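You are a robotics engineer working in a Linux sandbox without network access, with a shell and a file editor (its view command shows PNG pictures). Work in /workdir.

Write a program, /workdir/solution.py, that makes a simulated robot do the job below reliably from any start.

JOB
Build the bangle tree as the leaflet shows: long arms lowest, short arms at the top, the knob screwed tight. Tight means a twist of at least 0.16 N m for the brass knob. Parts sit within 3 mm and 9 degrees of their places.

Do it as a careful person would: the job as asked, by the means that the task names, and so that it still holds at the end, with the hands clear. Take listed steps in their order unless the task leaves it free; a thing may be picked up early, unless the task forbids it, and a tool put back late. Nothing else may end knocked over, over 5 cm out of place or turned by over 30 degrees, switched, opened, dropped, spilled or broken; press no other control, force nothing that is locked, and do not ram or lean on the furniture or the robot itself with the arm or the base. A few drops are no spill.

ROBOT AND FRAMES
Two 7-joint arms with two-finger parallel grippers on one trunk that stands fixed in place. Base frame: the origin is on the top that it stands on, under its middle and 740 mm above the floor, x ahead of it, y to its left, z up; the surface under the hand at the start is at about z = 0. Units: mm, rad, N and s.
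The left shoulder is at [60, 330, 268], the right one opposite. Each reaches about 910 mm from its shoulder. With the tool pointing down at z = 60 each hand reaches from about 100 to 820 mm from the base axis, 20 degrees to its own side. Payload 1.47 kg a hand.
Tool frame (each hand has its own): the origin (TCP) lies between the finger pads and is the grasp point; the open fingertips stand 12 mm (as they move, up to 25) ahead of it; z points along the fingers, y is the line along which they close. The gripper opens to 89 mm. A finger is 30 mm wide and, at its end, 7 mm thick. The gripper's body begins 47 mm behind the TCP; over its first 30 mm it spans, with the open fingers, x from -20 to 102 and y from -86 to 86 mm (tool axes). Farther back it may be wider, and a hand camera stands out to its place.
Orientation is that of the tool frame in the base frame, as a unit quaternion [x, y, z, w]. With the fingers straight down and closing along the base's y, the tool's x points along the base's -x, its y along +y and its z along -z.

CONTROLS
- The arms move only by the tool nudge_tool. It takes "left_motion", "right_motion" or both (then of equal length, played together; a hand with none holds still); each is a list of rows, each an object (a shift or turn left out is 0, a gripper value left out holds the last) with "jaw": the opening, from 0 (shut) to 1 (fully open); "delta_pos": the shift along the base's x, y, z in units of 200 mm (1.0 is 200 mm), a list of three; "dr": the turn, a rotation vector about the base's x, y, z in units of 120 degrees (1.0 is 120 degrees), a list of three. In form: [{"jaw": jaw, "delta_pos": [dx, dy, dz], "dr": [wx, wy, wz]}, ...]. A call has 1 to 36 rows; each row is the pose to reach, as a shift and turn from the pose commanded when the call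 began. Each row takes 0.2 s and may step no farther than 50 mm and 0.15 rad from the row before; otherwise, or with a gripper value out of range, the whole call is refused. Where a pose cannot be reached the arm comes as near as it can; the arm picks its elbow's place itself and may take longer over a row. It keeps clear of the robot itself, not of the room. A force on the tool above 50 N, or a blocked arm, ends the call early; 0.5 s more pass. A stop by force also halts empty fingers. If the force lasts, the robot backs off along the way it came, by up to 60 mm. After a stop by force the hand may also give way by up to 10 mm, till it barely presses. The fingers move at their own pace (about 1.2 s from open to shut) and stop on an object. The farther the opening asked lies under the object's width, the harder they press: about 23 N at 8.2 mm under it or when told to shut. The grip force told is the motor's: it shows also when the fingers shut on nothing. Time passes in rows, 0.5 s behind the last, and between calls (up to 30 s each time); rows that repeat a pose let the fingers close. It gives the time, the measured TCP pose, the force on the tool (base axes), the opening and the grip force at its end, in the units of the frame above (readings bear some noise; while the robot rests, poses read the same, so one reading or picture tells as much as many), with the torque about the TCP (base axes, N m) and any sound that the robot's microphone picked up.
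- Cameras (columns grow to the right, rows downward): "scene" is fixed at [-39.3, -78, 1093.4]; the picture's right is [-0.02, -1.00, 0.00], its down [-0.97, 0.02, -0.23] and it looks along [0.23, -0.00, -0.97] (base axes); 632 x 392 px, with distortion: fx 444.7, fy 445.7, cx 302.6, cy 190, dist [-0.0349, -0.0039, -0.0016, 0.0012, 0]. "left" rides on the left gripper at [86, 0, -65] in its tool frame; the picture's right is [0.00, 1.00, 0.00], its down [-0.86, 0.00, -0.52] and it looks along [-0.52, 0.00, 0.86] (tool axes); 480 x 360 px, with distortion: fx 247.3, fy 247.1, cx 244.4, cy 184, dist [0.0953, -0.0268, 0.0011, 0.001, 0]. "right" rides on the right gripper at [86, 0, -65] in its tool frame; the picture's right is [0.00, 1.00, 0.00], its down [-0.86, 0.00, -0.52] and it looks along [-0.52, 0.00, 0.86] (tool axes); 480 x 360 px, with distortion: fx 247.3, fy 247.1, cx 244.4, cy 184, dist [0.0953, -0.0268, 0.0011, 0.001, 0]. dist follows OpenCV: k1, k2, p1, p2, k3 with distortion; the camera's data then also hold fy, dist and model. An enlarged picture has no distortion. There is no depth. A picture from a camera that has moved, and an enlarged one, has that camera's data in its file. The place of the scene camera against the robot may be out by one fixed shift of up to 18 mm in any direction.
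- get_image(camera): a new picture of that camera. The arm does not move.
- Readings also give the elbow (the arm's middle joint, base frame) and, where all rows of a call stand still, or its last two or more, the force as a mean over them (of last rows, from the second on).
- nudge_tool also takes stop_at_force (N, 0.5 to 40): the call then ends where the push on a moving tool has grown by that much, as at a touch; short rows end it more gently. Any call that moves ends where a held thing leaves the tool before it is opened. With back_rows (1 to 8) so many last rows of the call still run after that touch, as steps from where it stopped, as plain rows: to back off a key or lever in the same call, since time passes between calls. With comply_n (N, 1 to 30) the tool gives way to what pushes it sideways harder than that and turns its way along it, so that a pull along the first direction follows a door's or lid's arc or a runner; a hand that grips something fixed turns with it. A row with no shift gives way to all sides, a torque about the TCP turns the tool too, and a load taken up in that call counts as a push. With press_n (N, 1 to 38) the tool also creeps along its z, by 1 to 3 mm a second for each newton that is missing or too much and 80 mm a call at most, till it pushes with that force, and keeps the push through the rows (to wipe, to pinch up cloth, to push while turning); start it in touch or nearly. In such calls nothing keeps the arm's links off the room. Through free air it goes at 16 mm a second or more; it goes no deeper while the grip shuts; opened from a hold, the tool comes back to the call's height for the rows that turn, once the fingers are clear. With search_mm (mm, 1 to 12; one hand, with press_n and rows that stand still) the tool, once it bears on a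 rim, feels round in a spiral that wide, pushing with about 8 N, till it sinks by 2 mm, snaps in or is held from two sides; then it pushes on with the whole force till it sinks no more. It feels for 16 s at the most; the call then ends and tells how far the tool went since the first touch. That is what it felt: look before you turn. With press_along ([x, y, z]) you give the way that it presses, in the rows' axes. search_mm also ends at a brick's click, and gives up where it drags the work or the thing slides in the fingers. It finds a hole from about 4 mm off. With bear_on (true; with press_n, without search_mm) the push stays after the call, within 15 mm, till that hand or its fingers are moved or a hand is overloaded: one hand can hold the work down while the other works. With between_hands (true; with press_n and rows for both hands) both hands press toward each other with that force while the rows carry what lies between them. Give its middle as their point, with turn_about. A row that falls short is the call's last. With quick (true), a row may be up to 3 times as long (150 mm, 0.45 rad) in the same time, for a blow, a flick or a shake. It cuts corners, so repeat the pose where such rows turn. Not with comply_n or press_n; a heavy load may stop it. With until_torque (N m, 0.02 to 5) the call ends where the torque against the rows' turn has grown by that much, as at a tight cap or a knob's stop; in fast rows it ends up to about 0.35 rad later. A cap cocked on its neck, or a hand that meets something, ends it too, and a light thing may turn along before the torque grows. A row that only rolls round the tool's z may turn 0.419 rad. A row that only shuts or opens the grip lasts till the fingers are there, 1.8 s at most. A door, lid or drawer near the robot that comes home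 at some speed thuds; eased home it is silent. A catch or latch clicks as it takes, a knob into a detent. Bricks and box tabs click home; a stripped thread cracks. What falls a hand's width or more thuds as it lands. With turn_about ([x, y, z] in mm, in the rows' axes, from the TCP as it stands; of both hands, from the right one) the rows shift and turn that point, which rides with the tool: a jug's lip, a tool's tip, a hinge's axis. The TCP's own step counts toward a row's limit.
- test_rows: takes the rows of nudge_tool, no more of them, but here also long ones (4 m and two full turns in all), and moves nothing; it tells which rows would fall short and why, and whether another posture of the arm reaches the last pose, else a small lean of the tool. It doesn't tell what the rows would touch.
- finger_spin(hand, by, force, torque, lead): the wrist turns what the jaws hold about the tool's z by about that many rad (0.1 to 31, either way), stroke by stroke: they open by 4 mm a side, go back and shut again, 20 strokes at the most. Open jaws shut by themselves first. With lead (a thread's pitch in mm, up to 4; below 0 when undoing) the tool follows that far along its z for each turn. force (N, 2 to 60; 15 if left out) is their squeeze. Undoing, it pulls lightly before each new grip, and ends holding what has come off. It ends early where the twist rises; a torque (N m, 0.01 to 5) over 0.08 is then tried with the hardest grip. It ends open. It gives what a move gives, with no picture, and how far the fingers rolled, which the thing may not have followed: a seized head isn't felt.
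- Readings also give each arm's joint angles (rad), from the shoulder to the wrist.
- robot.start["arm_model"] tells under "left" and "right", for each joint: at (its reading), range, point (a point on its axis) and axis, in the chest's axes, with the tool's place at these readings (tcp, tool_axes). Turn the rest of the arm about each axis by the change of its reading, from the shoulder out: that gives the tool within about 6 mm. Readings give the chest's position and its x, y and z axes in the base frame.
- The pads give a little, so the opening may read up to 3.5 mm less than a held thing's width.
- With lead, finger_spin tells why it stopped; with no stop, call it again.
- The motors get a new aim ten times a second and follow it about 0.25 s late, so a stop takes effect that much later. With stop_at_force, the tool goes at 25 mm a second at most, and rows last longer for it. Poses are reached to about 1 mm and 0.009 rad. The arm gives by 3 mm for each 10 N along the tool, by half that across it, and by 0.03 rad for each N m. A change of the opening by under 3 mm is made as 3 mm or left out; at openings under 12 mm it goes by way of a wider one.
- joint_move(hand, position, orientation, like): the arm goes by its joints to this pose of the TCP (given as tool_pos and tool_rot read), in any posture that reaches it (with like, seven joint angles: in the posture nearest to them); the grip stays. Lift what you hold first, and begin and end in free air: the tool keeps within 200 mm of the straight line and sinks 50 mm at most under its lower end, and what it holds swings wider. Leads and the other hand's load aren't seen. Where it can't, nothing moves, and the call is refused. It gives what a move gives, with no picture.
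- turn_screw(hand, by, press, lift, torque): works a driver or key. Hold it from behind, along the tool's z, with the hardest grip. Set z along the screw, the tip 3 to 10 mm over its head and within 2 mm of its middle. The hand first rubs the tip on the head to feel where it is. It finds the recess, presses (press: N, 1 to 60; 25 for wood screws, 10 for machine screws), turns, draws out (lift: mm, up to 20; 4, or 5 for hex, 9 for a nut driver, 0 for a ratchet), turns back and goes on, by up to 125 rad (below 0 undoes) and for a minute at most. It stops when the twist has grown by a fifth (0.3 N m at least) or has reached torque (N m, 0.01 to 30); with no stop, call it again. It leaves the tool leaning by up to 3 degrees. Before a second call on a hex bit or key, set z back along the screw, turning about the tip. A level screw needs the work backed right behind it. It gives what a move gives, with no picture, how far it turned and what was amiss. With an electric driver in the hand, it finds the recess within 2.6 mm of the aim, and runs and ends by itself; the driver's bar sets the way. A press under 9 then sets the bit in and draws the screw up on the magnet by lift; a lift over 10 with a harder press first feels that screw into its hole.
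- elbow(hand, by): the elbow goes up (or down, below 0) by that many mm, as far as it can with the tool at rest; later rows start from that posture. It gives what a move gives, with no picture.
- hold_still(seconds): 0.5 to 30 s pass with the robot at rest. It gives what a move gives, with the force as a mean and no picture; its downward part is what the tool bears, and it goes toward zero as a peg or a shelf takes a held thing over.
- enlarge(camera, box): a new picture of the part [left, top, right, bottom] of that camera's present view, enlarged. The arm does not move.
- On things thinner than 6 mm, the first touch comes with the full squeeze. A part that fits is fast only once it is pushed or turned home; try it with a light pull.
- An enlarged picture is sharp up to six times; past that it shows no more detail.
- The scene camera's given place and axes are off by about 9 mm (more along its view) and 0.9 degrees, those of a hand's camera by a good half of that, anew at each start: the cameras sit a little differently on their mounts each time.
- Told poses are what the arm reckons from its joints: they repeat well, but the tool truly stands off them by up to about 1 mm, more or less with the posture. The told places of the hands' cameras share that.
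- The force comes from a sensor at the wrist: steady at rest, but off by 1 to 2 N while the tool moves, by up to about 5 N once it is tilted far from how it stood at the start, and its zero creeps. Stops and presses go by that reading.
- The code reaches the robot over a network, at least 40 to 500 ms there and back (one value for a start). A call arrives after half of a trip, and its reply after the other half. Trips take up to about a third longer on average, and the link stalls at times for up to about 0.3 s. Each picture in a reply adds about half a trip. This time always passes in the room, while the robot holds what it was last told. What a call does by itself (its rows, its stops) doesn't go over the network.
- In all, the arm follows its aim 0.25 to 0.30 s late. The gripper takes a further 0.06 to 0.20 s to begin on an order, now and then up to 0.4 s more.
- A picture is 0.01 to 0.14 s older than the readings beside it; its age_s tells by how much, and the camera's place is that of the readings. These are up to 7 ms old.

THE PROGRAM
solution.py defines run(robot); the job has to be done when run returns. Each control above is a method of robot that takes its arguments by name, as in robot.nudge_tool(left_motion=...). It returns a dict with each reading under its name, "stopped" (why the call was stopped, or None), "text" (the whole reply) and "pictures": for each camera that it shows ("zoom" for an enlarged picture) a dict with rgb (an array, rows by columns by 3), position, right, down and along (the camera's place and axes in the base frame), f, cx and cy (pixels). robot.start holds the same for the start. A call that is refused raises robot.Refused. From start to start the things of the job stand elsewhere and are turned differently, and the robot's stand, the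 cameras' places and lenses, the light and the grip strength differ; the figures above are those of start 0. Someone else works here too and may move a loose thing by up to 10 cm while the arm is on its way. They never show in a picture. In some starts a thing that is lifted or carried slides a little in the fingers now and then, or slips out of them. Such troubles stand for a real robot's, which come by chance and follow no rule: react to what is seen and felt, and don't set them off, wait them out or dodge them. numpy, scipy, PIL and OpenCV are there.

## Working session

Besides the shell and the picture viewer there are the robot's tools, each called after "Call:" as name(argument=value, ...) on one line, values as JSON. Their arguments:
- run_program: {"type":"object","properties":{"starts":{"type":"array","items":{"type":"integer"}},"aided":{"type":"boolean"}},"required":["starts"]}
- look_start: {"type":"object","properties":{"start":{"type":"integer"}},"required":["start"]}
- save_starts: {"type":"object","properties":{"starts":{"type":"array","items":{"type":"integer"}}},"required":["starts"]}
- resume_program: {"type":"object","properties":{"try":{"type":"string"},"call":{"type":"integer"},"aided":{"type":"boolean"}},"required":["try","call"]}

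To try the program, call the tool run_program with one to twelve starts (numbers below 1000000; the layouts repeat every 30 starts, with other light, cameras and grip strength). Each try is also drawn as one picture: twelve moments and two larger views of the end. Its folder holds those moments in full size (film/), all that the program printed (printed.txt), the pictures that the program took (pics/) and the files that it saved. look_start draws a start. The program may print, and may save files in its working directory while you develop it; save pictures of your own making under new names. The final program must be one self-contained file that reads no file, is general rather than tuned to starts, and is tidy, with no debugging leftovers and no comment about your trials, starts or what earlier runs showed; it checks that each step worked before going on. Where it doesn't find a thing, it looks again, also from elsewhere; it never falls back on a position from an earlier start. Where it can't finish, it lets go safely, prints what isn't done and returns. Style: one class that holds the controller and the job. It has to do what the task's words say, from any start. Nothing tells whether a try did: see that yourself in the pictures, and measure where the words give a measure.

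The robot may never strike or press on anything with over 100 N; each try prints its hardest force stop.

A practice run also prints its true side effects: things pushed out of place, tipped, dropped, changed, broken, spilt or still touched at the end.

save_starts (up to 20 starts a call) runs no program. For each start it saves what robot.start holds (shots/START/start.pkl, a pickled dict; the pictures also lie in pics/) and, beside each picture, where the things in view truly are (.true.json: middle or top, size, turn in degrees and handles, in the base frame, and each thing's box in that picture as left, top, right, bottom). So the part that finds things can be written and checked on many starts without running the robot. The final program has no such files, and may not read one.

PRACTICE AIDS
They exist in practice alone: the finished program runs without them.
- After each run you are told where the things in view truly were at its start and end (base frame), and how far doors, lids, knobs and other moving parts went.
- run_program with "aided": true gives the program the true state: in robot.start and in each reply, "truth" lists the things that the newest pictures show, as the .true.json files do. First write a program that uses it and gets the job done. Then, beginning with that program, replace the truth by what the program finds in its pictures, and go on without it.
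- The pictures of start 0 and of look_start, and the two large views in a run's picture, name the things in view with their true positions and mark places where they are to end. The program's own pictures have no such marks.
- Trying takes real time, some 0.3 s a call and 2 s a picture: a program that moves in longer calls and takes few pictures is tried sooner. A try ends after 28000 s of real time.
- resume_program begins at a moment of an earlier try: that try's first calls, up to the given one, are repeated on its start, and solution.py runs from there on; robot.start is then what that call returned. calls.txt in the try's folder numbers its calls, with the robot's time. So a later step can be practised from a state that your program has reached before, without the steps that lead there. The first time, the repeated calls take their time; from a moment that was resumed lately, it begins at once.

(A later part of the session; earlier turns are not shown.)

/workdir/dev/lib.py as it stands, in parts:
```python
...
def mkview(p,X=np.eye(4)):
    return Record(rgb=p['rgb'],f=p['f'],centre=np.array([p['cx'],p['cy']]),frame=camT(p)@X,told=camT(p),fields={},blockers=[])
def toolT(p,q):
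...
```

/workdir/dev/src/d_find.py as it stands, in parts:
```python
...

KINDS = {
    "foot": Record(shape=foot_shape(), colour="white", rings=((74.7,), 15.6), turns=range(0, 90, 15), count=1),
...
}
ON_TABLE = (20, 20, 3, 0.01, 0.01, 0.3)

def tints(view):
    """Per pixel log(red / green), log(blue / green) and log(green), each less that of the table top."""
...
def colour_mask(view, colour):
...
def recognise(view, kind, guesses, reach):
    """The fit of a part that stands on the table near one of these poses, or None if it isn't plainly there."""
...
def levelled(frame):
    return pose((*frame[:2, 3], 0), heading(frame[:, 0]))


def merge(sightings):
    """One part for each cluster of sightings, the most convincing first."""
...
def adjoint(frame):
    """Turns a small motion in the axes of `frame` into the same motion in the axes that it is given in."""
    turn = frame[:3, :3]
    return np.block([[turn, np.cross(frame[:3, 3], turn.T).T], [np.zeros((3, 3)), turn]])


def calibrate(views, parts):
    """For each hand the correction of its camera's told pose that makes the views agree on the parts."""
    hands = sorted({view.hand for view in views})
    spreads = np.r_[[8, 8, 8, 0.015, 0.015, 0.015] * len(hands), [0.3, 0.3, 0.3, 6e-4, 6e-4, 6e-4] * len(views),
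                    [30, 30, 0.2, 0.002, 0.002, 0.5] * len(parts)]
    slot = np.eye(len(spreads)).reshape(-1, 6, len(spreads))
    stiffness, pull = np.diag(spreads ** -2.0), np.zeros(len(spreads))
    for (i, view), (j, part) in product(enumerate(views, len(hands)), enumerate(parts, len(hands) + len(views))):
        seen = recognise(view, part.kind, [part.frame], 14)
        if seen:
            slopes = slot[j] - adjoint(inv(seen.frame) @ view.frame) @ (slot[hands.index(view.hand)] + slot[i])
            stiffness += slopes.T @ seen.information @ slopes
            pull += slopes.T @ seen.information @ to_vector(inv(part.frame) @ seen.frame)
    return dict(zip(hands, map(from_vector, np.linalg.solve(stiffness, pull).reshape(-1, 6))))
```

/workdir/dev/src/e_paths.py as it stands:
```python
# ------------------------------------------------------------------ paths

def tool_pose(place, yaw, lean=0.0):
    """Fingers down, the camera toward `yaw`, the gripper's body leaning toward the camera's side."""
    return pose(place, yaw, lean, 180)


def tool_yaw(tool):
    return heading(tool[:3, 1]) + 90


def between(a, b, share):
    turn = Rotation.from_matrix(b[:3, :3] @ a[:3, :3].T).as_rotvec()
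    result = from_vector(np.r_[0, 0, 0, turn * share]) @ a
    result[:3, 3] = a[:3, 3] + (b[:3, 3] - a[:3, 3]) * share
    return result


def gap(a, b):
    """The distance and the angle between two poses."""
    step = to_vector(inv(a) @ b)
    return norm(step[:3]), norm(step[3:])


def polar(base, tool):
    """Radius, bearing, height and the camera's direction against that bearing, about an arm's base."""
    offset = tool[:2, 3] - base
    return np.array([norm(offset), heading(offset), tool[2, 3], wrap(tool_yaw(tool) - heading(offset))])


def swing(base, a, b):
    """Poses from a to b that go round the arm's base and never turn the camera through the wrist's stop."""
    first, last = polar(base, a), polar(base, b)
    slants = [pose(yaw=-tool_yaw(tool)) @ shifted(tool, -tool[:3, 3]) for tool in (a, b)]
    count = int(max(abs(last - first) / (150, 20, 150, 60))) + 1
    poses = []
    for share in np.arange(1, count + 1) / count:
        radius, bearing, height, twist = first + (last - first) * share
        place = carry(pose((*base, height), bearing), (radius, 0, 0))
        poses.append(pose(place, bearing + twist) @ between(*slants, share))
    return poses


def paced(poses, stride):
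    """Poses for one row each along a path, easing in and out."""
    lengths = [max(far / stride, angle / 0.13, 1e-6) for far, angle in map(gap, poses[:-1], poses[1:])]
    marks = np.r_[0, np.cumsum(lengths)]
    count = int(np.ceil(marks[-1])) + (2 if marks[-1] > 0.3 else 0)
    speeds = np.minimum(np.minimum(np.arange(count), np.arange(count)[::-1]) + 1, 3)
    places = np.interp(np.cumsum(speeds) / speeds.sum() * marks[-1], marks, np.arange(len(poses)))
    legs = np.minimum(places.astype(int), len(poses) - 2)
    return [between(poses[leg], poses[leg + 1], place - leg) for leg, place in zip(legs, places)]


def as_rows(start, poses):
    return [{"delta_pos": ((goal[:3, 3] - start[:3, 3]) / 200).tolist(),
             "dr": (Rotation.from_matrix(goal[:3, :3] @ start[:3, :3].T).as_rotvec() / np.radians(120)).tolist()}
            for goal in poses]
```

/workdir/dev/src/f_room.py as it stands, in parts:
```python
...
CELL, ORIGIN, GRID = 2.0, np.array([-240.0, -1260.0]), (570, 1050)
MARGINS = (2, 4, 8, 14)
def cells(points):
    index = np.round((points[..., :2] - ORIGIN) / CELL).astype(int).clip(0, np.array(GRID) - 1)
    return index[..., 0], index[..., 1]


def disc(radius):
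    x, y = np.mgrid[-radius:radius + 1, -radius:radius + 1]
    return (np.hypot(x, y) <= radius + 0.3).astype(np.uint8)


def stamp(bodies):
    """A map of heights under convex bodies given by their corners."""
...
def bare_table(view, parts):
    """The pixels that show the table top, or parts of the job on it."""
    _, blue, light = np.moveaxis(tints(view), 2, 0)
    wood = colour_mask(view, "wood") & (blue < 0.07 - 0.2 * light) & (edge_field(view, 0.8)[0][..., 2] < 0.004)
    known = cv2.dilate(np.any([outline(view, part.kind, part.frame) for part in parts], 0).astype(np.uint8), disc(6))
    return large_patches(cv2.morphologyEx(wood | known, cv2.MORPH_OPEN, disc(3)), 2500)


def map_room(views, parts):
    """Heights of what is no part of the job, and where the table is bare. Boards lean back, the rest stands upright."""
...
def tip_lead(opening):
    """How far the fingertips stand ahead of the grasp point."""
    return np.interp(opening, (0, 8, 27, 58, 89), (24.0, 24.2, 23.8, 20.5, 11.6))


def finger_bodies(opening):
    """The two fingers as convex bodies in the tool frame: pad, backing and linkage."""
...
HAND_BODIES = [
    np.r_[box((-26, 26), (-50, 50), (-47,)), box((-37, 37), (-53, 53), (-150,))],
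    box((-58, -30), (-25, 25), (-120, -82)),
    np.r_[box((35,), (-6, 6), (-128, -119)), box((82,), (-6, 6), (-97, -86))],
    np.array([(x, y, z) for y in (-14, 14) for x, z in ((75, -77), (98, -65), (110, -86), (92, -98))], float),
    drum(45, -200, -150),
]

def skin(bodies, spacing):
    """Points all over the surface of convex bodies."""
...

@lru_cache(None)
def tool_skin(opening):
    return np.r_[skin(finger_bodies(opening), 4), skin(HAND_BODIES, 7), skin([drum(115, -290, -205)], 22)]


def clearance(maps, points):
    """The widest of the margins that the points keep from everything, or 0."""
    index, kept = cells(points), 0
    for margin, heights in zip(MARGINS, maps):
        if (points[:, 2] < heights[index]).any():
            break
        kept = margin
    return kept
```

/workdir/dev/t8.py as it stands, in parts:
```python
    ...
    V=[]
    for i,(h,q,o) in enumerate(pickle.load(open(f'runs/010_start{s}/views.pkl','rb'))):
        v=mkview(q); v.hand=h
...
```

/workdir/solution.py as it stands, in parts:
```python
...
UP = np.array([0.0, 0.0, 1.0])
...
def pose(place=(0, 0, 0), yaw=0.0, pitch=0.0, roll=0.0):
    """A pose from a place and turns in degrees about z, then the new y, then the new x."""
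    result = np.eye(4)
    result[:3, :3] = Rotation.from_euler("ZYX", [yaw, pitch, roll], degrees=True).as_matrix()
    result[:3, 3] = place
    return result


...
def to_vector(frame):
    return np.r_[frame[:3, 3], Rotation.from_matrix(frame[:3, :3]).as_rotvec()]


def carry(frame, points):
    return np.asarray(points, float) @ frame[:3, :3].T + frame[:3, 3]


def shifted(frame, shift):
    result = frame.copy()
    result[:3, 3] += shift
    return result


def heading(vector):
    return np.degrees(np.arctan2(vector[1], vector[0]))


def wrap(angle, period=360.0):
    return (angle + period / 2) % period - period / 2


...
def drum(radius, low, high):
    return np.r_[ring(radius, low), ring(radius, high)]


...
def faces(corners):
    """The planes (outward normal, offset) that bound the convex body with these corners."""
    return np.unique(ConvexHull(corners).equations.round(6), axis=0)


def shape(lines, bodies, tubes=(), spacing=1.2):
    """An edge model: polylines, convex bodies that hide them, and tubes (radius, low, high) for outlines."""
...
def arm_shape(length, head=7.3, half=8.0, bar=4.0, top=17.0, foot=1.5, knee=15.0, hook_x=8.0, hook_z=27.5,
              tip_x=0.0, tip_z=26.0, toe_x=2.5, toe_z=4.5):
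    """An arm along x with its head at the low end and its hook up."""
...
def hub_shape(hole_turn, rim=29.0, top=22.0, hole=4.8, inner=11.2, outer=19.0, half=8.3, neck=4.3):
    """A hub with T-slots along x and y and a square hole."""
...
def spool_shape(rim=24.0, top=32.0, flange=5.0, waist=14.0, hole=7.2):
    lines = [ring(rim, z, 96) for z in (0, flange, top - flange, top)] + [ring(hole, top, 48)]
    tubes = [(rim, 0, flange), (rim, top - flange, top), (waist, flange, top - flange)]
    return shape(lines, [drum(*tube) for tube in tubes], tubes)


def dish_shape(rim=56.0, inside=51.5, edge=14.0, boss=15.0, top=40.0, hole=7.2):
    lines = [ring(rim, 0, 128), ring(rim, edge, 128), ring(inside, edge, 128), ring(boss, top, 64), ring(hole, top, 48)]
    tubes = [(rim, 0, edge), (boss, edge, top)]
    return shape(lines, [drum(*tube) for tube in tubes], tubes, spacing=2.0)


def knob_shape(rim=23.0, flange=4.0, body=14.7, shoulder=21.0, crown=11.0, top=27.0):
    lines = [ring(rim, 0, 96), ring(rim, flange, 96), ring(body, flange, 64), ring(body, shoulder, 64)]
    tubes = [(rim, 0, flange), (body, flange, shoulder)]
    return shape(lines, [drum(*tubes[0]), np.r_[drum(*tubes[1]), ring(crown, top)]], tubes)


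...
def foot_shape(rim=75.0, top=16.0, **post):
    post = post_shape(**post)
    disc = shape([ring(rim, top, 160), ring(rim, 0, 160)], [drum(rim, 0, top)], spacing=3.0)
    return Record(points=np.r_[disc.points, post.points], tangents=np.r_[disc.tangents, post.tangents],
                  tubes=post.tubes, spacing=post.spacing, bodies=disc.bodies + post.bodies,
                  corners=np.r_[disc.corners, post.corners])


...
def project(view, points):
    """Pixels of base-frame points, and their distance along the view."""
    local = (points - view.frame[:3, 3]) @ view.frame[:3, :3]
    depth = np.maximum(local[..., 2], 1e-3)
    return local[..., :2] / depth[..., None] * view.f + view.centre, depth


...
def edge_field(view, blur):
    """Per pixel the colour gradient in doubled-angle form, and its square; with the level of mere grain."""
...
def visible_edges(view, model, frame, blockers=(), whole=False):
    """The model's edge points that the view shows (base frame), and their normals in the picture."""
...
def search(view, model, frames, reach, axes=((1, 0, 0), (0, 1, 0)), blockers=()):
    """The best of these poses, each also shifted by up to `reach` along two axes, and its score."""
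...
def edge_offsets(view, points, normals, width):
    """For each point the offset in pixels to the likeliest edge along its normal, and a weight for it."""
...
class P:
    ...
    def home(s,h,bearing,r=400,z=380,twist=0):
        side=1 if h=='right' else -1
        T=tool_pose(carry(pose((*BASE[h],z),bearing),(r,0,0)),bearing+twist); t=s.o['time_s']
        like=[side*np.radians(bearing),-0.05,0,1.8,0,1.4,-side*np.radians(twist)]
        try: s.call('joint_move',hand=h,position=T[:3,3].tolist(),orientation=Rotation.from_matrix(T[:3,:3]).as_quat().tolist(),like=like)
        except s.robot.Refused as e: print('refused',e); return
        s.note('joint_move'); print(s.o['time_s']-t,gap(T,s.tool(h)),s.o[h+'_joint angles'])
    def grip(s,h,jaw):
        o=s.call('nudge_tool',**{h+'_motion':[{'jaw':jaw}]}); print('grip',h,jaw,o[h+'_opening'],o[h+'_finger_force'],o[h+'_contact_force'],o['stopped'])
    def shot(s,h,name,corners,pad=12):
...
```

```bash
cd /workdir; python3 - <<'EOF'
p='/workdir/dev/src/d_find.py'; s=open(p).read()
old=s[s.index("KINDS = {"):s.index("ON_TABLE")]
new='''def round_kind(model, colour, count, rings, turns, width, floor):
    return Record(shape=model, colour=colour, count=count, rings=rings, turns=turns, width=width, floor=floor, length=0)


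def arm_kind(length, colour):
    return Record(shape=arm_shape(length), colour=colour, count=4, rings=None, width=8.0, floor=3.0, length=length)


# rings: the radii and the height of circles to look for; width and floor: where the fingers take it.
KINDS = {
    "foot": round_kind(foot_shape(), "white", 1, ((74.7,), 15.6), range(0, 90, 15), 8.9, 150.0),
    "dish": round_kind(dish_shape(), "white", 1, ((56.0,), 13.0), (0,), 30.0, 15.0),
    "spool": round_kind(spool_shape(), "white", 2, ((24.0, 7.0), 32.0), (0,), 47.5, 2.5),
    "pale hub": round_kind(hub_shape(0), "wood", 2, ((29.0,), 22.0), range(0, 90, 9), 58.0, 2.5),
    "dark hub": round_kind(hub_shape(45), "dark", 1, ((29.0,), 22.0), range(0, 90, 9), 58.0, 2.5),
    "knob": round_kind(knob_shape(), "brass", 1, ((23.0,), 3.9), (0,), 29.0, 6.5),
    "long arm": arm_kind(103, "green"),
    "medium arm": arm_kind(84, "pink"),
    "short arm": arm_kind(65, "blue"),
}
'''
s=s.replace(old,new)
old=s[s.index("def calibrate"):]
new='''def calibrate(views, parts):
    """For each hand the correction of its camera's told pose that makes the views agree on the parts."""
    hands = sorted({view.hand for view in views})
    spreads = np.r_[[8, 8, 8, 0.015, 0.015, 0.015] * len(hands), [0.3, 0.3, 0.3, 6e-4, 6e-4, 6e-4] * len(views),
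                    [30, 30, 0.2, 0.002, 0.002, 0.5] * len(parts)]
    slot = np.eye(len(spreads)).reshape(-1, 6, len(spreads))
    slopes, errors = [], []
    for (i, view), (j, part) in product(enumerate(views, len(hands)), enumerate(parts, len(hands) + len(views))):
        seen = recognise(view, part.kind, [part.frame], 14)
        if seen:
            root = np.linalg.cholesky(seen.information + 1e-9 * np.eye(6)).T
            slopes.append(root @ (slot[j] - adjoint(inv(seen.frame) @ view.frame) @ (slot[hands.index(view.hand)] + slot[i])))
            errors.append(root @ to_vector(inv(part.frame) @ seen.frame))
    slopes, errors = np.reshape(slopes, (-1, 6, len(spreads))), np.reshape(errors, (-1, 6))
    weights = np.ones(len(errors))
    for _ in range(8):
        weighted = slopes * weights[:, None, None]
        change = np.linalg.solve(np.tensordot(weighted, slopes, ((0, 1), (0, 1))) + np.diag(spreads ** -2.0),
                                 np.tensordot(errors, weighted))
        weights = 1 / (1 + ((slopes @ change - errors) ** 2).sum(1) / 6)
    return dict(zip(hands, map(from_vector, change.reshape(-1, 6))))


'''
open(p,'w').write(s.replace(old,new))

p='/workdir/dev/src/e_paths.py'; s=open(p).read()
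s=s.replace('''# ------------------------------------------------------------------ paths

''','''# ------------------------------------------------------------------ paths

BASES = {"left": np.array([60.0, 330.0]), "right": np.array([60.0, -330.0])}
SHOULDER_HEIGHT, WRIST = 268.0, (0.0, 0.0, -247.0)
CAMERA = pose((86.3, 0, -65.2)) @ pose(pitch=-31.1) @ pose(yaw=90)


''')
s=s.replace("count = int(max(abs(last - first) / (150, 20, 150, 60))) + 1","count = int(max(abs(last - first) / (14, 800 / max(first[0], last[0]), np.inf, 7))) + 2")
s=s.replace('''def paced(''','''def strain(hand, tool):
    """A rough measure of how awkward a pose is for an arm; 100 and more is out of the question."""
    wrist = carry(tool, WRIST) - (*BASES[hand], SHOULDER_HEIGHT)
    radius, bearing, _, twist = polar(BASES[hand], tool)
    twist = max(abs(twist), abs(wrap(tool_yaw(tool) - heading(wrist))))
    limits = ((norm(wrist[:2]), 320, 175), (radius, 240, 90), (norm(wrist), 560, 715), (twist, 60, 168), (abs(bearing), 75, 135))
    shares = [max(0.0, (value - easy) / (limit - easy)) for value, easy, limit in limits]
    return sum(3 * share ** 2 + 100 * (share > 1) for share in shares)


def paced(''')
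open(p,'w').write(s)

p='/workdir/dev/src/f_room.py'; s=open(p).read()
s=s.replace('''    _, blue, light = np.moveaxis(tints(view), 2, 0)
    wood = colour_mask(view, "wood") & (blue < 0.07 - 0.2 * light) & (edge_field(view, 0.8)[0][..., 2] < 0.004)
''','''    wood = colour_mask(view, "wood") & (edge_field(view, 0.8)[0][..., 2] < 0.005)
''').replace("cv2.MORPH_OPEN, disc(3)), 2500)","cv2.MORPH_OPEN, disc(2)), 2500)")
s=s.replace('''    drum(45, -200, -150),
''','''    drum(48, -290, -150),
''')
old=s[s.index("@lru_cache(None)\ndef tool_skin"):]
new='''@lru_cache(None)
def tool_skin(opening):
    return np.r_[skin(finger_bodies(opening), 4), skin(HAND_BODIES, 7)]


@lru_cache(None)
def part_skin(kind):
    return skin(KINDS[kind].shape.pieces, 5)


def grown(heights):
    """The map of heights grown by each of the margins."""
    maps = [cv2.dilate(heights, disc(round(margin / CELL))) for margin in MARGINS]
    return [np.where(heights > 0, heights + margin, 0) for heights, margin in zip(maps, MARGINS)]


def clearance(maps, points):
    """The widest of the margins that the points keep from everything, or 0."""
    index, kept = cells(points), 0
    for margin, heights in zip(MARGINS, maps):
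        if (points[:, 2] < heights[index]).any():
            break
        kept = margin
    return kept


def arch(path, points, heights):
    """The path raised, in one rise and one fall, so that these points of the tool pass over the heights."""
    needed = []
    for tool in path:
        placed = carry(tool, points)
        needed.append(tool[2, 3] + max(0, (np.maximum(heights[cells(placed)], MARGINS[-1]) - placed[:, 2]).max()))
    needed = np.array(needed)
    needed = np.maximum(needed, np.maximum(np.r_[needed[1:], 0], np.r_[0, needed[:-1]]))
    levels = np.minimum(np.maximum.accumulate(needed), np.maximum.accumulate(needed[::-1])[::-1])
    return [shifted(tool, (level - tool[2, 3]) * UP) for tool, level in zip(path, levels)]


'''
open(p,'w').write(s.replace(old,new))
EOF
cat > dev/src/g_job.py <<'EOF'
# ------------------------------------------------------------------ the job

# Each step of the leaflet: the part, the height of its underside, and its turn against the post.
STEPS = [("dish", 16, 0), ("pale hub", 56, 0), *[("long arm", 60, 0)] * 4, ("spool", 78, 0),
         ("dark hub", 110, 45), *[("medium arm", 114, 45)] * 4, ("spool", 132, 0),
         ("pale hub", 164, 0), *[("short arm", 168, 0)] * 4, ("knob", 186, 0)]
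POST_TOP, SLOT_RADIUS, SLOT_DEPTH = 196.0, 11.4, 18.0
FULL_OPENING, GRASP_ROOM, RELEASE_ROOM = 89.0, 14.0, 9.0
# Where the hands survey the table from: radius, bearing, height and twist about the arm's base.
STATIONS = {"right": ((380, -75, 380, 0), (400, -40, 380, 70), (400, 0, 380, -60), (400, 40, 380, 60), (380, 66, 380, -50)),
            "left": ((400, 10, 380, -60), (420, -30, 380, 70), (380, -62, 380, 0), (520, -50, 380, -70))}
ROBOT = [drum(22, 0, 1100), drum(58, 0, 16), *[carry(pose((*base, 0)), drum(64, 0, 330)) for base in BASES.values()]]
CROWDING = dict(zip((0, *MARGINS), (100, 6, 2.5, 0.8, 0)))


def grasps(kind):
    """Poses of the tool on a part, in the part's axes, each with a cost for being less than ideal."""
    about = KINDS[kind]
    if about.length:
        places = [(place - about.length / 2, (place - 36) / 30) for place in range(36, about.length - 5, 10)]
        yaws, leans = (0, 180), (0, 12, 24, -15, -30)
    else:
        places = [(0, 0)]
        yaws = range(0, 360, 90 if kind == "foot" else 15)
        leans = (0,) if kind == "knob" else (0, 15, 24, 32, 40, -20)
    for (place, cost), yaw, lean in product(places, yaws, leans):
        tip = tool_pose((place, 0, about.floor + 15.5 * abs(np.sin(np.radians(lean)))), yaw, lean)
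        yield tip @ pose((0, 0, -tip_lead(about.width))), cost + abs(lean) / 30


class TreeBuilder:
    """Drives the robot through the leaflet. A step that goes wrong raises RuntimeError and is tried again."""

    def __init__(self, robot):
        self.robot, self.reply = robot, robot.start
        self.lenses = {hand: robot.start["pictures"][hand] for hand in BASES}
        self.mounts = {hand: np.eye(4) for hand in BASES}
        self.hand = "right"
        self.foot, self.load = None, None
        self.loose, self.built = [], []
        self.room, self.table = stamp(ROBOT), None

    # -------------------------------------------------------------- moving

    def call(self, control, **arguments):
        self.reply = getattr(self.robot, control)(**arguments)

    def tool(self):
        result = pose(self.reply[self.hand + "_tool_pos"])
        result[:3, :3] = Rotation.from_quat(self.reply[self.hand + "_tool_rot"]).as_matrix()
        return result

    def opening(self):
        return self.reply[self.hand + "_opening"]

    def set_jaws(self, opening):
        self.call("nudge_tool", **{self.hand + "_motion": [{"jaw": min(opening / FULL_OPENING, 1.0)}]})

    def play(self, poses, **options):
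        """Takes the tool through the poses, one a row. True if nothing stopped it."""
        start = self.tool()
        for first in range(0, len(poses), 36):
            rows = as_rows(start, poses[first:first + 36])
            start = poses[first:first + 36][-1]
            self.call("nudge_tool", **{self.hand + "_motion": rows}, **options)
            if self.reply["stopped"]:
                return False
        return True

    def follow(self, path):
        if not self.play(paced([self.tool(), *path], 40)):
            raise RuntimeError(f"the {self.hand} hand was stopped: {self.reply['stopped']}")
        if gap(self.tool(), path[-1])[0] > 4:
            raise RuntimeError(f"the {self.hand} hand fell short")

    def rise(self, distance):
        self.follow([shifted(self.tool(), distance * UP)])

    def route(self, start, goal, points, heights):
        """A way from start to goal over everything; near the camera's pole it turns only ahead of it."""
        for detours in product((0, 130), repeat=2):
            stops = [start, shifted(start, (detours[0], 0, 0)), shifted(goal, (detours[1], 0, 0)), goal]
            legs = [swing(BASES[self.hand], a, b) for a, b in zip(stops[:-1], stops[1:]) if a is stops[1] or gap(a, b)[0] > 1]
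            path = arch([start, *sum(legs, [])], points, heights)
            if max(tool[2, 3] for tool in path) < 600:
                return [*path, goal]
        raise RuntimeError("there is no way past the camera's pole")

    def travel(self, goal):
        points = tool_skin(round(self.opening()))
        if self.load:
            points = np.r_[points, carry(self.load.grip, part_skin(self.load.kind))]
        self.follow(self.route(self.tool(), goal, points, self.obstacles()[-1]))

    def in_reach(self, stops):
        """Whether the working arm can go through these poses."""
        path = [self.tool()]
        for stop in stops:
            path += swing(BASES[self.hand], path[-1], stop)[::-12][::-1]
        rows = as_rows(self.tool(), path[1:37])
        return "fall short" not in self.robot.test_rows(**{self.hand + "_motion": rows})["text"]

    def station(self, radius, bearing, height, twist, lean=0.0):
        return tool_pose(carry(pose((*BASES[self.hand], height), bearing), (radius, 0, 0)), bearing + twist, lean)

    def park(self):
        """Takes the working arm to its own side, elbow up."""
        side = 1 if self.hand == "right" else -1
        goal = self.station(330, -95 * side, 400, 0)
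        if self.tool()[2, 3] < 390:
            self.play(paced([self.tool(), shifted(self.tool(), (400 - self.tool()[2, 3]) * UP)], 40))
        self.call("joint_move", hand=self.hand, position=goal[:3, 3].tolist(),
                  orientation=Rotation.from_matrix(goal[:3, :3]).as_quat().tolist(), like=[-1.66, -0.05, 0, 1.8, 0, 1.4, 0])

    def use(self, hand):
        if hand != self.hand:
            self.park()
            self.hand = hand

    # -------------------------------------------------------------- looking

    def look(self, corners=None):
        """A picture from the working hand, enlarged round these points if any are given."""
        lens = self.lenses[self.hand]
        size = np.array(lens["rgb"].shape[1::-1], float)
        middle, half = size / 2, size / 2
        if corners is not None:
            camera = Record(frame=self.tool() @ CAMERA @ self.mounts[self.hand], f=lens["f"], centre=(lens["cx"], lens["cy"]))
            pixels = project(camera, corners)[0].clip(0, size)
            half = half * np.clip(max((np.ptp(pixels, axis=0) + 30) / size), 1 / 6, 1)
            middle = np.clip((pixels.min(0) + pixels.max(0)) / 2, half, size - half)
        picture = self.robot.enlarge(camera=self.hand, box=np.r_[middle - half, middle + half].tolist())["pictures"]["zoom"]
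        told = pose(picture["position"])
        told[:3, :3] = Rotation.from_matrix(np.c_[picture["right"], picture["down"], picture["along"]]).as_matrix()
        fingers = [faces(body) for body in finger_bodies(self.opening())]
        return Record(rgb=picture["rgb"], f=picture["f"], centre=np.array([picture["cx"], picture["cy"]]), hand=self.hand,
                      frame=told @ self.mounts[self.hand], fields={}, blockers=[(fingers, self.tool())])

    def survey(self):
        """Finds the parts and the obstacles, and how the cameras sit on the hands."""
        views = []
        for hand in ("left", "right"):
            self.use(hand)
            self.set_jaws(FULL_OPENING)
            for station in STATIONS[hand]:
                self.travel(self.station(*station, lean=-25))
                views.append(self.look())
        parts = merge([seen for view in views for seen in spot(view, KINDS)])
        for _ in range(3):
            for hand, correction in calibrate(views, parts).items():
                self.mounts[hand] = self.mounts[hand] @ correction
                for view in views:
                    view.frame = view.frame @ correction if view.hand == hand else view.frame
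        self.views = views
        parts = merge([seen for view in views for seen in spot(view, KINDS)])
        room, self.table = map_room(views, parts)
        self.room = np.maximum(self.room, room)
        self.loose = [part for part in parts if part.kind != "foot"]
        self.foot = next(part for part in parts if part.kind == "foot")

    def placed(self, part):
        """The pose of a part that is on the tree."""
        return self.foot.frame @ part.seat

    def obstacles(self, without=None):
        standing = [(part.kind, part.frame) for part in (self.foot, *self.loose) if part and part is not without]
        standing += [(part.kind, self.placed(part)) for part in self.built]
        bodies = [carry(frame, piece) for kind, frame in standing for piece in KINDS[kind].shape.pieces]
        return grown(np.maximum(self.room, stamp(bodies)))

    def tree_blockers(self, without=None):
        return [(KINDS[part.kind].shape.bodies, self.placed(part)) for part in self.built if part is not without]

    def look_down_on(self, place, distance):
        """Brings the camera over a place, as steeply as the arm likes."""
        maps, options = self.obstacles(), []
        for yaw, lean in product(range(0, 360, 20), (-31, -20, -5, 10)):
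            tool = tool_pose((0, 0, 0), yaw, lean)
            tool = shifted(tool, place - carry(tool @ CAMERA, (0, 0, distance)))
            cost = strain(self.hand, tool) + (lean + 31) / 15 + gap(self.tool(), tool)[1] / 4
            options.append((cost + CROWDING[clearance(maps, carry(tool, tool_skin(round(self.opening()))))], tool))
        for cost, tool in sorted(options, key=lambda option: option[0])[:8]:
            if cost < 100 and self.in_reach([tool]):
                return self.travel(tool)
        raise RuntimeError("no pose gives a view from above")

    def inspect_tree(self):
        """Measures the foot and the newest hub from above. Returns the picture."""
        foot, model = self.foot, KINDS["foot"].shape
        self.look_down_on(carry(foot.frame, (0, 0, 130)), 230)
        view = self.look(carry(foot.frame, drum(115, 0, 90)))
        blockers = self.tree_blockers()
        frame, _ = search(view, model, [foot.frame], 8, blockers=blockers)
        close = self.look(carry(frame, drum(8, 170, POST_TOP)))
        if not self.built:
            frame, _ = search(close, model, [frame @ pose(yaw=turn) for turn in range(-45, 45, 5)], 2)
        seen = fit([view, close], model, frame, (5, 5, 0.1, 0.001, 0.001, 0.1), blockers=blockers)
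        if seen.share < 0.5:
            raise RuntimeError("the foot isn't where it was")
        foot.frame, foot.seen_by = levelled(seen.frame), self.hand
        return view

    def check_seat(self, view, part):
        """Whether the picture shows the part in its place on the tree; notes how it truly sits."""
        blockers = self.tree_blockers(part) + [(KINDS["foot"].shape.bodies, self.foot.frame)]
        model, frame = KINDS[part.kind].shape, self.placed(part)
        seen = fit([view], model, frame, (0.5, 0.5, 0.3, 0.005, 0.005, 0.05), blockers=blockers)
        if "hub" in part.kind:
            part.seat = inv(self.foot.frame) @ pose((*seen.frame[:2, 3], frame[2, 3]), heading(seen.frame[:, 0]))
        return seen.share > 0.5 and gap(frame, seen.frame)[0] < 3

    # -------------------------------------------------------------- planning

    def hub(self):
        return [part for part in self.built if "hub" in part.kind][-1]

    def seats(self, kind, height, turn):
        """The poses in the foot's axes that the part may take."""
        if not KINDS[kind].length:
            return [pose((0, 0, height), turn + yaw) for yaw in range(0, 360, 90 if "hub" in kind else 15)]
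        slots = [self.slot(kind, yaw) for yaw in range(0, 360, 90)]
        return [slot for slot in slots if all(gap(slot, part.seat)[0] > 20 for part in self.built)]

    def slot(self, kind, yaw):
        return self.hub().seat @ pose(yaw=yaw) @ pose((SLOT_RADIUS + KINDS[kind].length / 2, 0, 22 - SLOT_DEPTH))

    def plans(self, parts, goals):
        """Ways to bring one of the parts to one of the goals, the best first."""
        found = []
        for part in parts:
            maps, width = self.obstacles(part), KINDS[part.kind].width
            costs = {}

            def cost_at(tool, room):
                key = (room, np.round(tool, 2).tobytes())
                if key not in costs:
                    crowding = CROWDING[clearance(maps, carry(tool, tool_skin(round(width + room))))]
                    costs[key] = np.array([crowding + strain(hand, tool) for hand in BASES])
                return costs[key]

            for grasp, cost in grasps(part.kind):
                taking = cost + cost_at(part.frame @ grasp, GRASP_ROOM)
                for goal in goals if taking.min() < 100 else ():
                    for hand, total in zip(BASES, taking + cost_at(goal @ grasp, RELEASE_ROOM)):
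                        total += 1.5 * (hand != self.hand) + gap(part.frame, goal)[1] / 10
                        found.append(Record(cost=total, hand=hand, part=part, grasp=grasp, goal=goal))
        return sorted((plan for plan in found if plan.cost < 100), key=lambda plan: plan.cost)

    def choose(self, parts, goals):
        for plan in self.plans(parts, goals)[:12]:
            self.use(plan.hand)
            take, give = plan.part.frame @ plan.grasp, plan.goal @ plan.grasp
            over = shifted(give, (POST_TOP + 20 - plan.goal[2, 3]) * UP)
            if self.in_reach([shifted(take, 100 * UP), take, shifted(take, 100 * UP), over, give]):
                return plan
        raise RuntimeError(f"no way found to take the {parts[0].kind} to its place")

    # -------------------------------------------------------------- handling

    def lower(self, goal, force, stride=5.0):
        """Goes straight to the goal, feeling for a touch. True if there was none."""
        start = self.tool()
        count = int(gap(start, goal)[0] / stride) + 1
        return self.play([between(start, goal, (i + 1) / count) for i in range(count)], stop_at_force=force)

    def measure(self, part):
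        """Measures a loose part from where the hand is. True if it lies about as it was thought to."""
        about = KINDS[part.kind]
        view = self.look(carry(part.frame, about.shape.corners * (1.3, 1.3, 1)))
        turns = (0, 180, -4, 176, 4, 184) if about.length else about.turns
        frame, score = search(view, about.shape, [part.frame @ pose(yaw=turn) for turn in turns], 6)
        seen = fit([view], about.shape, frame, (5, 5, 0.3, 0.005, 0.005, 0.1))
        if seen.share < 0.55:
            raise RuntimeError(f"the {part.kind} isn't where it was")
        turn = heading((inv(part.frame) @ seen.frame)[:, 0])
        turn = turn if about.length else wrap(turn, 90) * ("hub" in part.kind)
        before, part.frame = part.frame, pose((*seen.frame[:2, 3], 0), heading(part.frame[:, 0]) + turn)
        return gap(before, part.frame)[0] < 3 and abs(turn) < 6

    def take(self, plan):
        part, width = plan.part, KINDS[plan.part.kind].width
        self.set_jaws(width + GRASP_ROOM)
        self.travel(shifted(part.frame @ plan.grasp, 55 * UP))
        if not self.measure(part):
            return False
        goal = part.frame @ plan.grasp
        self.follow([shifted(goal, 35 * UP)])
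        if not self.lower(goal, 6):
            self.rise(50)
            raise RuntimeError(f"the fingers met something at the {part.kind}")
        self.set_jaws(0)
        if abs(self.opening() - width) > 3.5:
            self.set_jaws(width + GRASP_ROOM)
            self.rise(50)
            raise RuntimeError(f"the fingers missed the {part.kind}")
        part.grip = inv(self.tool()) @ part.frame
        self.loose.remove(part)
        self.load = part
        return True

    def sight(self, seat):
        """Measures the held part in the fingers and its seat on the tree, in one picture. Returns the seat's pose."""
        part, model = self.load, KINDS[self.load.kind].shape
        held = self.tool() @ part.grip
        in_slot = bool(KINDS[part.kind].length)
        target = self.placed(self.hub()) if in_slot else self.foot.frame
        target_model = KINDS[self.hub().kind if in_slot else "foot"].shape
        focus = target_model.corners if in_slot else drum(10, POST_TOP - 70, POST_TOP)
        view = self.look(np.r_[carry(held, model.corners), carry(target, focus)])
        spread = (1.5, 0.3, 1, 0.01, 0.03, 0.01) if in_slot else (1, 1, 1, 0.03, 0.03, 0.05)
        seen = fit([view], model, held, spread, blockers=[(KINDS["foot"].shape.bodies, self.foot.frame)])
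        if seen.share < 0.5:
            raise RuntimeError(f"the {part.kind} has shifted in the fingers")
        if not in_slot and "hub" not in part.kind:
            seen.frame = seen.frame @ pose(yaw=-heading((inv(held) @ seen.frame)[:, 0]))
        part.grip = inv(self.tool()) @ seen.frame
        blockers = self.tree_blockers(self.hub() if in_slot else None) + [(model.bodies, seen.frame)]
        blockers += [(KINDS["foot"].shape.bodies, self.foot.frame)] * in_slot
        found = fit([view], target_model, target, (0.5, 0.5, 0.4, 0.001, 0.001, 0.005), blockers=blockers, width=1.0)
        return found.frame @ inv(target) @ self.foot.frame @ seat

    def insert(self, seat):
        """Lowers the held part over the post or into its slot."""
        part = self.load
        depth = SLOT_DEPTH if KINDS[part.kind].length else POST_TOP - seat[2, 3]
        goal = self.foot.frame @ seat
        self.travel(shifted(goal, (depth + 14) * UP) @ inv(part.grip))
        for height in (depth + 7, depth + 3):
            goal = self.sight(seat)
            self.follow([shifted(goal, height * UP) @ inv(part.grip)])
        aim = goal @ inv(part.grip)
        for height, stride in ((max(depth - 20, 3), 1.2), (3, 5), (-1, 1)):
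            if not self.lower(shifted(aim, height * UP), 4, stride):
                break
        return self.tool()[2, 3] - aim[2, 3]

    def release(self):
        self.set_jaws(KINDS[self.load.kind].width + RELEASE_ROOM)
        self.load = None

    def add(self, kind, height, turn):
        """Does one step of the leaflet."""
        while True:
            goals = [self.foot.frame @ seat for seat in self.seats(kind, height, turn)]
            plan = self.choose([part for part in self.loose if part.kind == kind], goals)
            if self.foot.seen_by != self.hand:
                self.inspect_tree()
            elif self.take(plan):
                break
        part = plan.part
        part.seat = inv(self.foot.frame) @ plan.goal
        short = self.insert(part.seat)
        if kind == "knob":
            self.call("finger_spin", hand=self.hand, by=31, force=20, torque=0.22, lead=1.0)
        elif short > 1.5:
            raise RuntimeError(f"the {kind} stuck {short:.0f} mm short of its seat")
        self.release()
        self.built.append(part)
        view = self.inspect_tree()
        if KINDS[kind].length:
            self.check_seat(view, self.hub())
        if not self.check_seat(view, part):
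            raise RuntimeError(f"the {kind} isn't in its place")

    def build(self):
        self.park()
        self.survey()
        self.inspect_tree()
        for step in STEPS:
            self.add(*step)
        self.park()


def run(robot):
    TreeBuilder(robot).build()
EOF
cat > dev/wrap.py <<'EOF'


# ======== practice wrapper
import pickle, time, traceback, os
np.set_printoptions(precision=2, suppress=True, linewidth=200)
LOG = open("log.txt", "w")
def log(*a):
    print(*a, file=LOG, flush=True)
def brief(T):
    e = Rotation.from_matrix(T[:3, :3]).as_euler("ZYX", degrees=True)
    return "[%.1f %.1f %.1f|%.1f %.1f %.1f]" % (*T[:3, 3], *e)
def delta(a, b):
    v = to_vector(inv(a) @ b); return "(%.2f %.2f %.2f|%.2f %.2f %.2f)" % (*v[:3], *np.degrees(v[3:]))
def overlay(view, model, T, blockers):
    if not hasattr(view, "im"): view.im = np.ascontiguousarray(view.rgb[:, :, ::-1]).copy()
    P, N = visible_edges(view, model, T, blockers)
    if len(P) < 2: return
    uv, z = project(view, P); o, w = edge_offsets(view, P, N, 1.0)
    for u, oo, ww in zip(uv, o, w):
        c = (0, 255, 0) if ww > 0.2 and abs(oo) < max(1, 0.2 * view.f / z.mean()) else (0, 0, 255)
        cv2.circle(view.im, tuple(int(round(x * 16)) for x in u), 12, c, -1, cv2.LINE_AA, 4)
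    cv2.imwrite("v%03d.jpg" % view.number, view.im)
_fit = fit
QUIET = [0]
def fit(views, model, frame, spread, prior=None, blockers=(), width=1.5):
    r = _fit(views, model, frame, spread, prior, blockers, width)
    if not QUIET[0]:
        name = [k for k in KINDS if KINDS[k].shape is model]
        log("      fit", [getattr(v, "number", -1) for v in views], name[:1], "share %.2f n %d" % (r.share, r.count), delta(frame, r.frame), brief(r.frame))
        for v in views:
            if hasattr(v, "number"): overlay(v, model, r.frame, blockers)
    return r
def _quiet(f):
    def g(*a, **k):
        QUIET[0] += 1
        try: return f(*a, **k)
        finally: QUIET[0] -= 1
    return g
spot, calibrate = _quiet(spot), _quiet(calibrate)
class Dev(TreeBuilder):
    shots = 0; calls = 0
    def call(self, control, **a):
        super().call(control, **a); r = self.reply; h = self.hand
        n = len(a.get(h + "_motion", []))
        extra = "|".join(l for l in r["text"].split("\n") if l and not l.startswith(("left_", "right_", "chest", "time_s")))
        log("    t%.1f" % r["time_s"], h[0], control[:5], n, brief(self.tool()), "F", np.round(r[h + "_contact_force"], 1), "o", r[h + "_opening"], "j3 %.1f j7 %.1f" % (r[h + "_joint angles"][2], r[h + "_joint angles"][6]), extra[:300])
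    def play(self, poses, **o):
        ok = super().play(poses, **o)
        g = self.tool()[:3, 3] - poses[-1][:3, 3]
        log("        off", g, "%.2f deg" % np.degrees(gap(self.tool(), poses[-1])[1]))
        return ok
    def look(self, corners=None):
        v = super().look(corners); self.shots += 1; v.number = self.shots
        self.kept.append({k: getattr(v, k) for k in ("rgb", "f", "centre", "frame", "hand", "blockers", "number")})
        return v
    kept = []
    def in_reach(self, stops):
        ok = super().in_reach(stops)
        if not ok: log("    not in reach", [brief(s) for s in stops[-1:]])
        return ok
    def choose(self, parts, goals, *a, **k):
        t = time.process_time(); p = super().choose(parts, goals, *a, **k)
        log("  plan", p.part.kind, p.hand, "cost %.1f" % p.cost, "take", brief(p.part.frame @ p.grasp), "give", brief(p.goal @ p.grasp), "cpu %.1f" % (time.process_time() - t))
        return p
    def add(self, *step):
        log("STEP", step, "t", self.reply["time_s"]); return super().add(*step)
    def survey(self):
        t = time.process_time(); super().survey()
        log("survey cpu %.0f" % (time.process_time() - t), {h: to_vector(m) * [1, 1, 1, 57.3, 57.3, 57.3] for h, m in self.mounts.items()})
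        for p in (self.foot, *self.loose): log("  ", p.kind, brief(p.frame), "%.2f" % p.merit)
        print({k[:6]: n for k in KINDS for n in [sum(p.kind == k for p in (self.foot, *self.loose))] if n != KINDS[k].count})
        pickle.dump(dict(room=self.room.astype(np.float16), table=self.table, parts=[(p.kind, p.frame) for p in (self.foot, *self.loose)], mounts=self.mounts), open("survey.pkl", "wb"))
def run(robot):
    d = Dev(robot)
    try:
        JOB(d)
    except Exception:
        log(traceback.format_exc()); print(traceback.format_exc()[-300:])
    pickle.dump(d.kept, open("views.pkl", "wb"))
    print("t", d.reply["time_s"], "built", len(d.built))
def JOB(d): d.build()
EOF
cat > dev/mk.sh <<'EOF'
#!/bin/bash
cd /workdir; cat dev/src/*.py > solution.py
if [ "$1" != final ]; then cat dev/wrap.py >> solution.py; [ -n "$1" ] && cat "$1" >> solution.py; fi
python3 -c "import ast;ast.parse(open('/workdir/solution.py').read())"
EOF
chmod +x dev/mk.sh; dev/mk.sh; python3 -c "
import sys; sys.path.insert(0,'dev')
from lib import *
print(CAMERA)"
```

```text
[[  0.    -0.86  -0.52  86.3 ]
 [  1.     0.     0.     0.  ]
 [  0.    -0.52   0.86 -65.2 ]
 [  0.     0.     0.     1.  ]]
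```

Call:
run_program(starts=[0])

```text
start 0: the program ran to its end; ended at 150 s after 62 calls; force stops 0; side effects: tree hub2 is still touched; picture: runs/012_start0/film.png
truly, at the start (base frame, mm): marble foot middle [303.0, -72.0, 98.0], turned 58.0 degrees; pin dish middle [429.0, -261.0, 20.0], turned 165.0 degrees; pale hub middle [118.0, -210.0, 11.0], turned 179.0 degrees; long arm middle [454.0, -16.0, 14.0], turned -113.0 degrees; long arm middle [391.0, 71.0, 14.0], turned 3.0 degrees; long arm middle [469.0, 154.0, 14.0], turned 4.0 degrees; long arm middle [541.0, 238.0, 14.0], turned 171.0 degrees; spool middle [551.0, -411.0, 16.0], turned -8.0 degrees; dark hub middle [248.0, -384.0, 11.0], turned 7.0 degrees; medium arm middle [426.0, 267.0, 14.0], turned -115.0 degrees; medium arm middle [331.0, 296.0, 14.0], turned -159.0 degrees; medium arm middle [122.0, -5.0, 14.0], turned -1.0 degrees; medium arm middle [121.0, 60.0, 14.0], turned 18.0 degrees; spool middle [219.0, -268.0, 16.0], turned -12.0 degrees; pale hub middle [301.0, -228.0, 11.0], turned 79.0 degrees; short arm middle [226.0, 81.0, 14.0], turned -29.0 degrees
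truly, at the end (base frame, mm): marble foot middle [303.0, -72.0, 98.0], turned 58.0 degrees; pin dish middle [302.0, -72.0, 36.0], turned 163.0 degrees; pale hub middle [118.0, -210.0, 11.0], turned 179.0 degrees; long arm middle [454.0, -16.0, 14.0], turned -113.0 degrees; long arm middle [391.0, 71.0, 14.0], turned 3.0 degrees; long arm middle [469.0, 154.0, 14.0], turned 4.0 degrees; long arm middle [541.0, 238.0, 14.0], turned 171.0 degrees; spool middle [551.0, -411.0, 16.0], turned -8.0 degrees; medium arm middle [426.0, 267.0, 14.0], turned -115.0 degrees; medium arm middle [331.0, 296.0, 14.0], turned -159.0 degrees; medium arm middle [122.0, -5.0, 14.0], turned -1.0 degrees; medium arm middle [121.0, 60.0, 14.0], turned 18.0 degrees; spool middle [219.0, -268.0, 16.0], turned -12.0 degrees; pale hub middle [303.0, -73.0, 191.0], turned 64.0 degrees; short arm middle [226.0, 81.0, 14.0], turned -29.0 degrees; short arm middle [348.0, 144.0, 14.0], turned 48.0 degrees
{'dark h': 0}
self.reply["time_s"]); return super().add(*step)
                                                         ~~~~~~~~~~~^^^^^^^
  File "solution.py", line 1045, in add
    raise RuntimeError(f"the {kind} stuck {short:.0f} mm short of its seat")
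RuntimeError: the pale hub stuck 123 mm short of its seat

t 149.8 built 1
```

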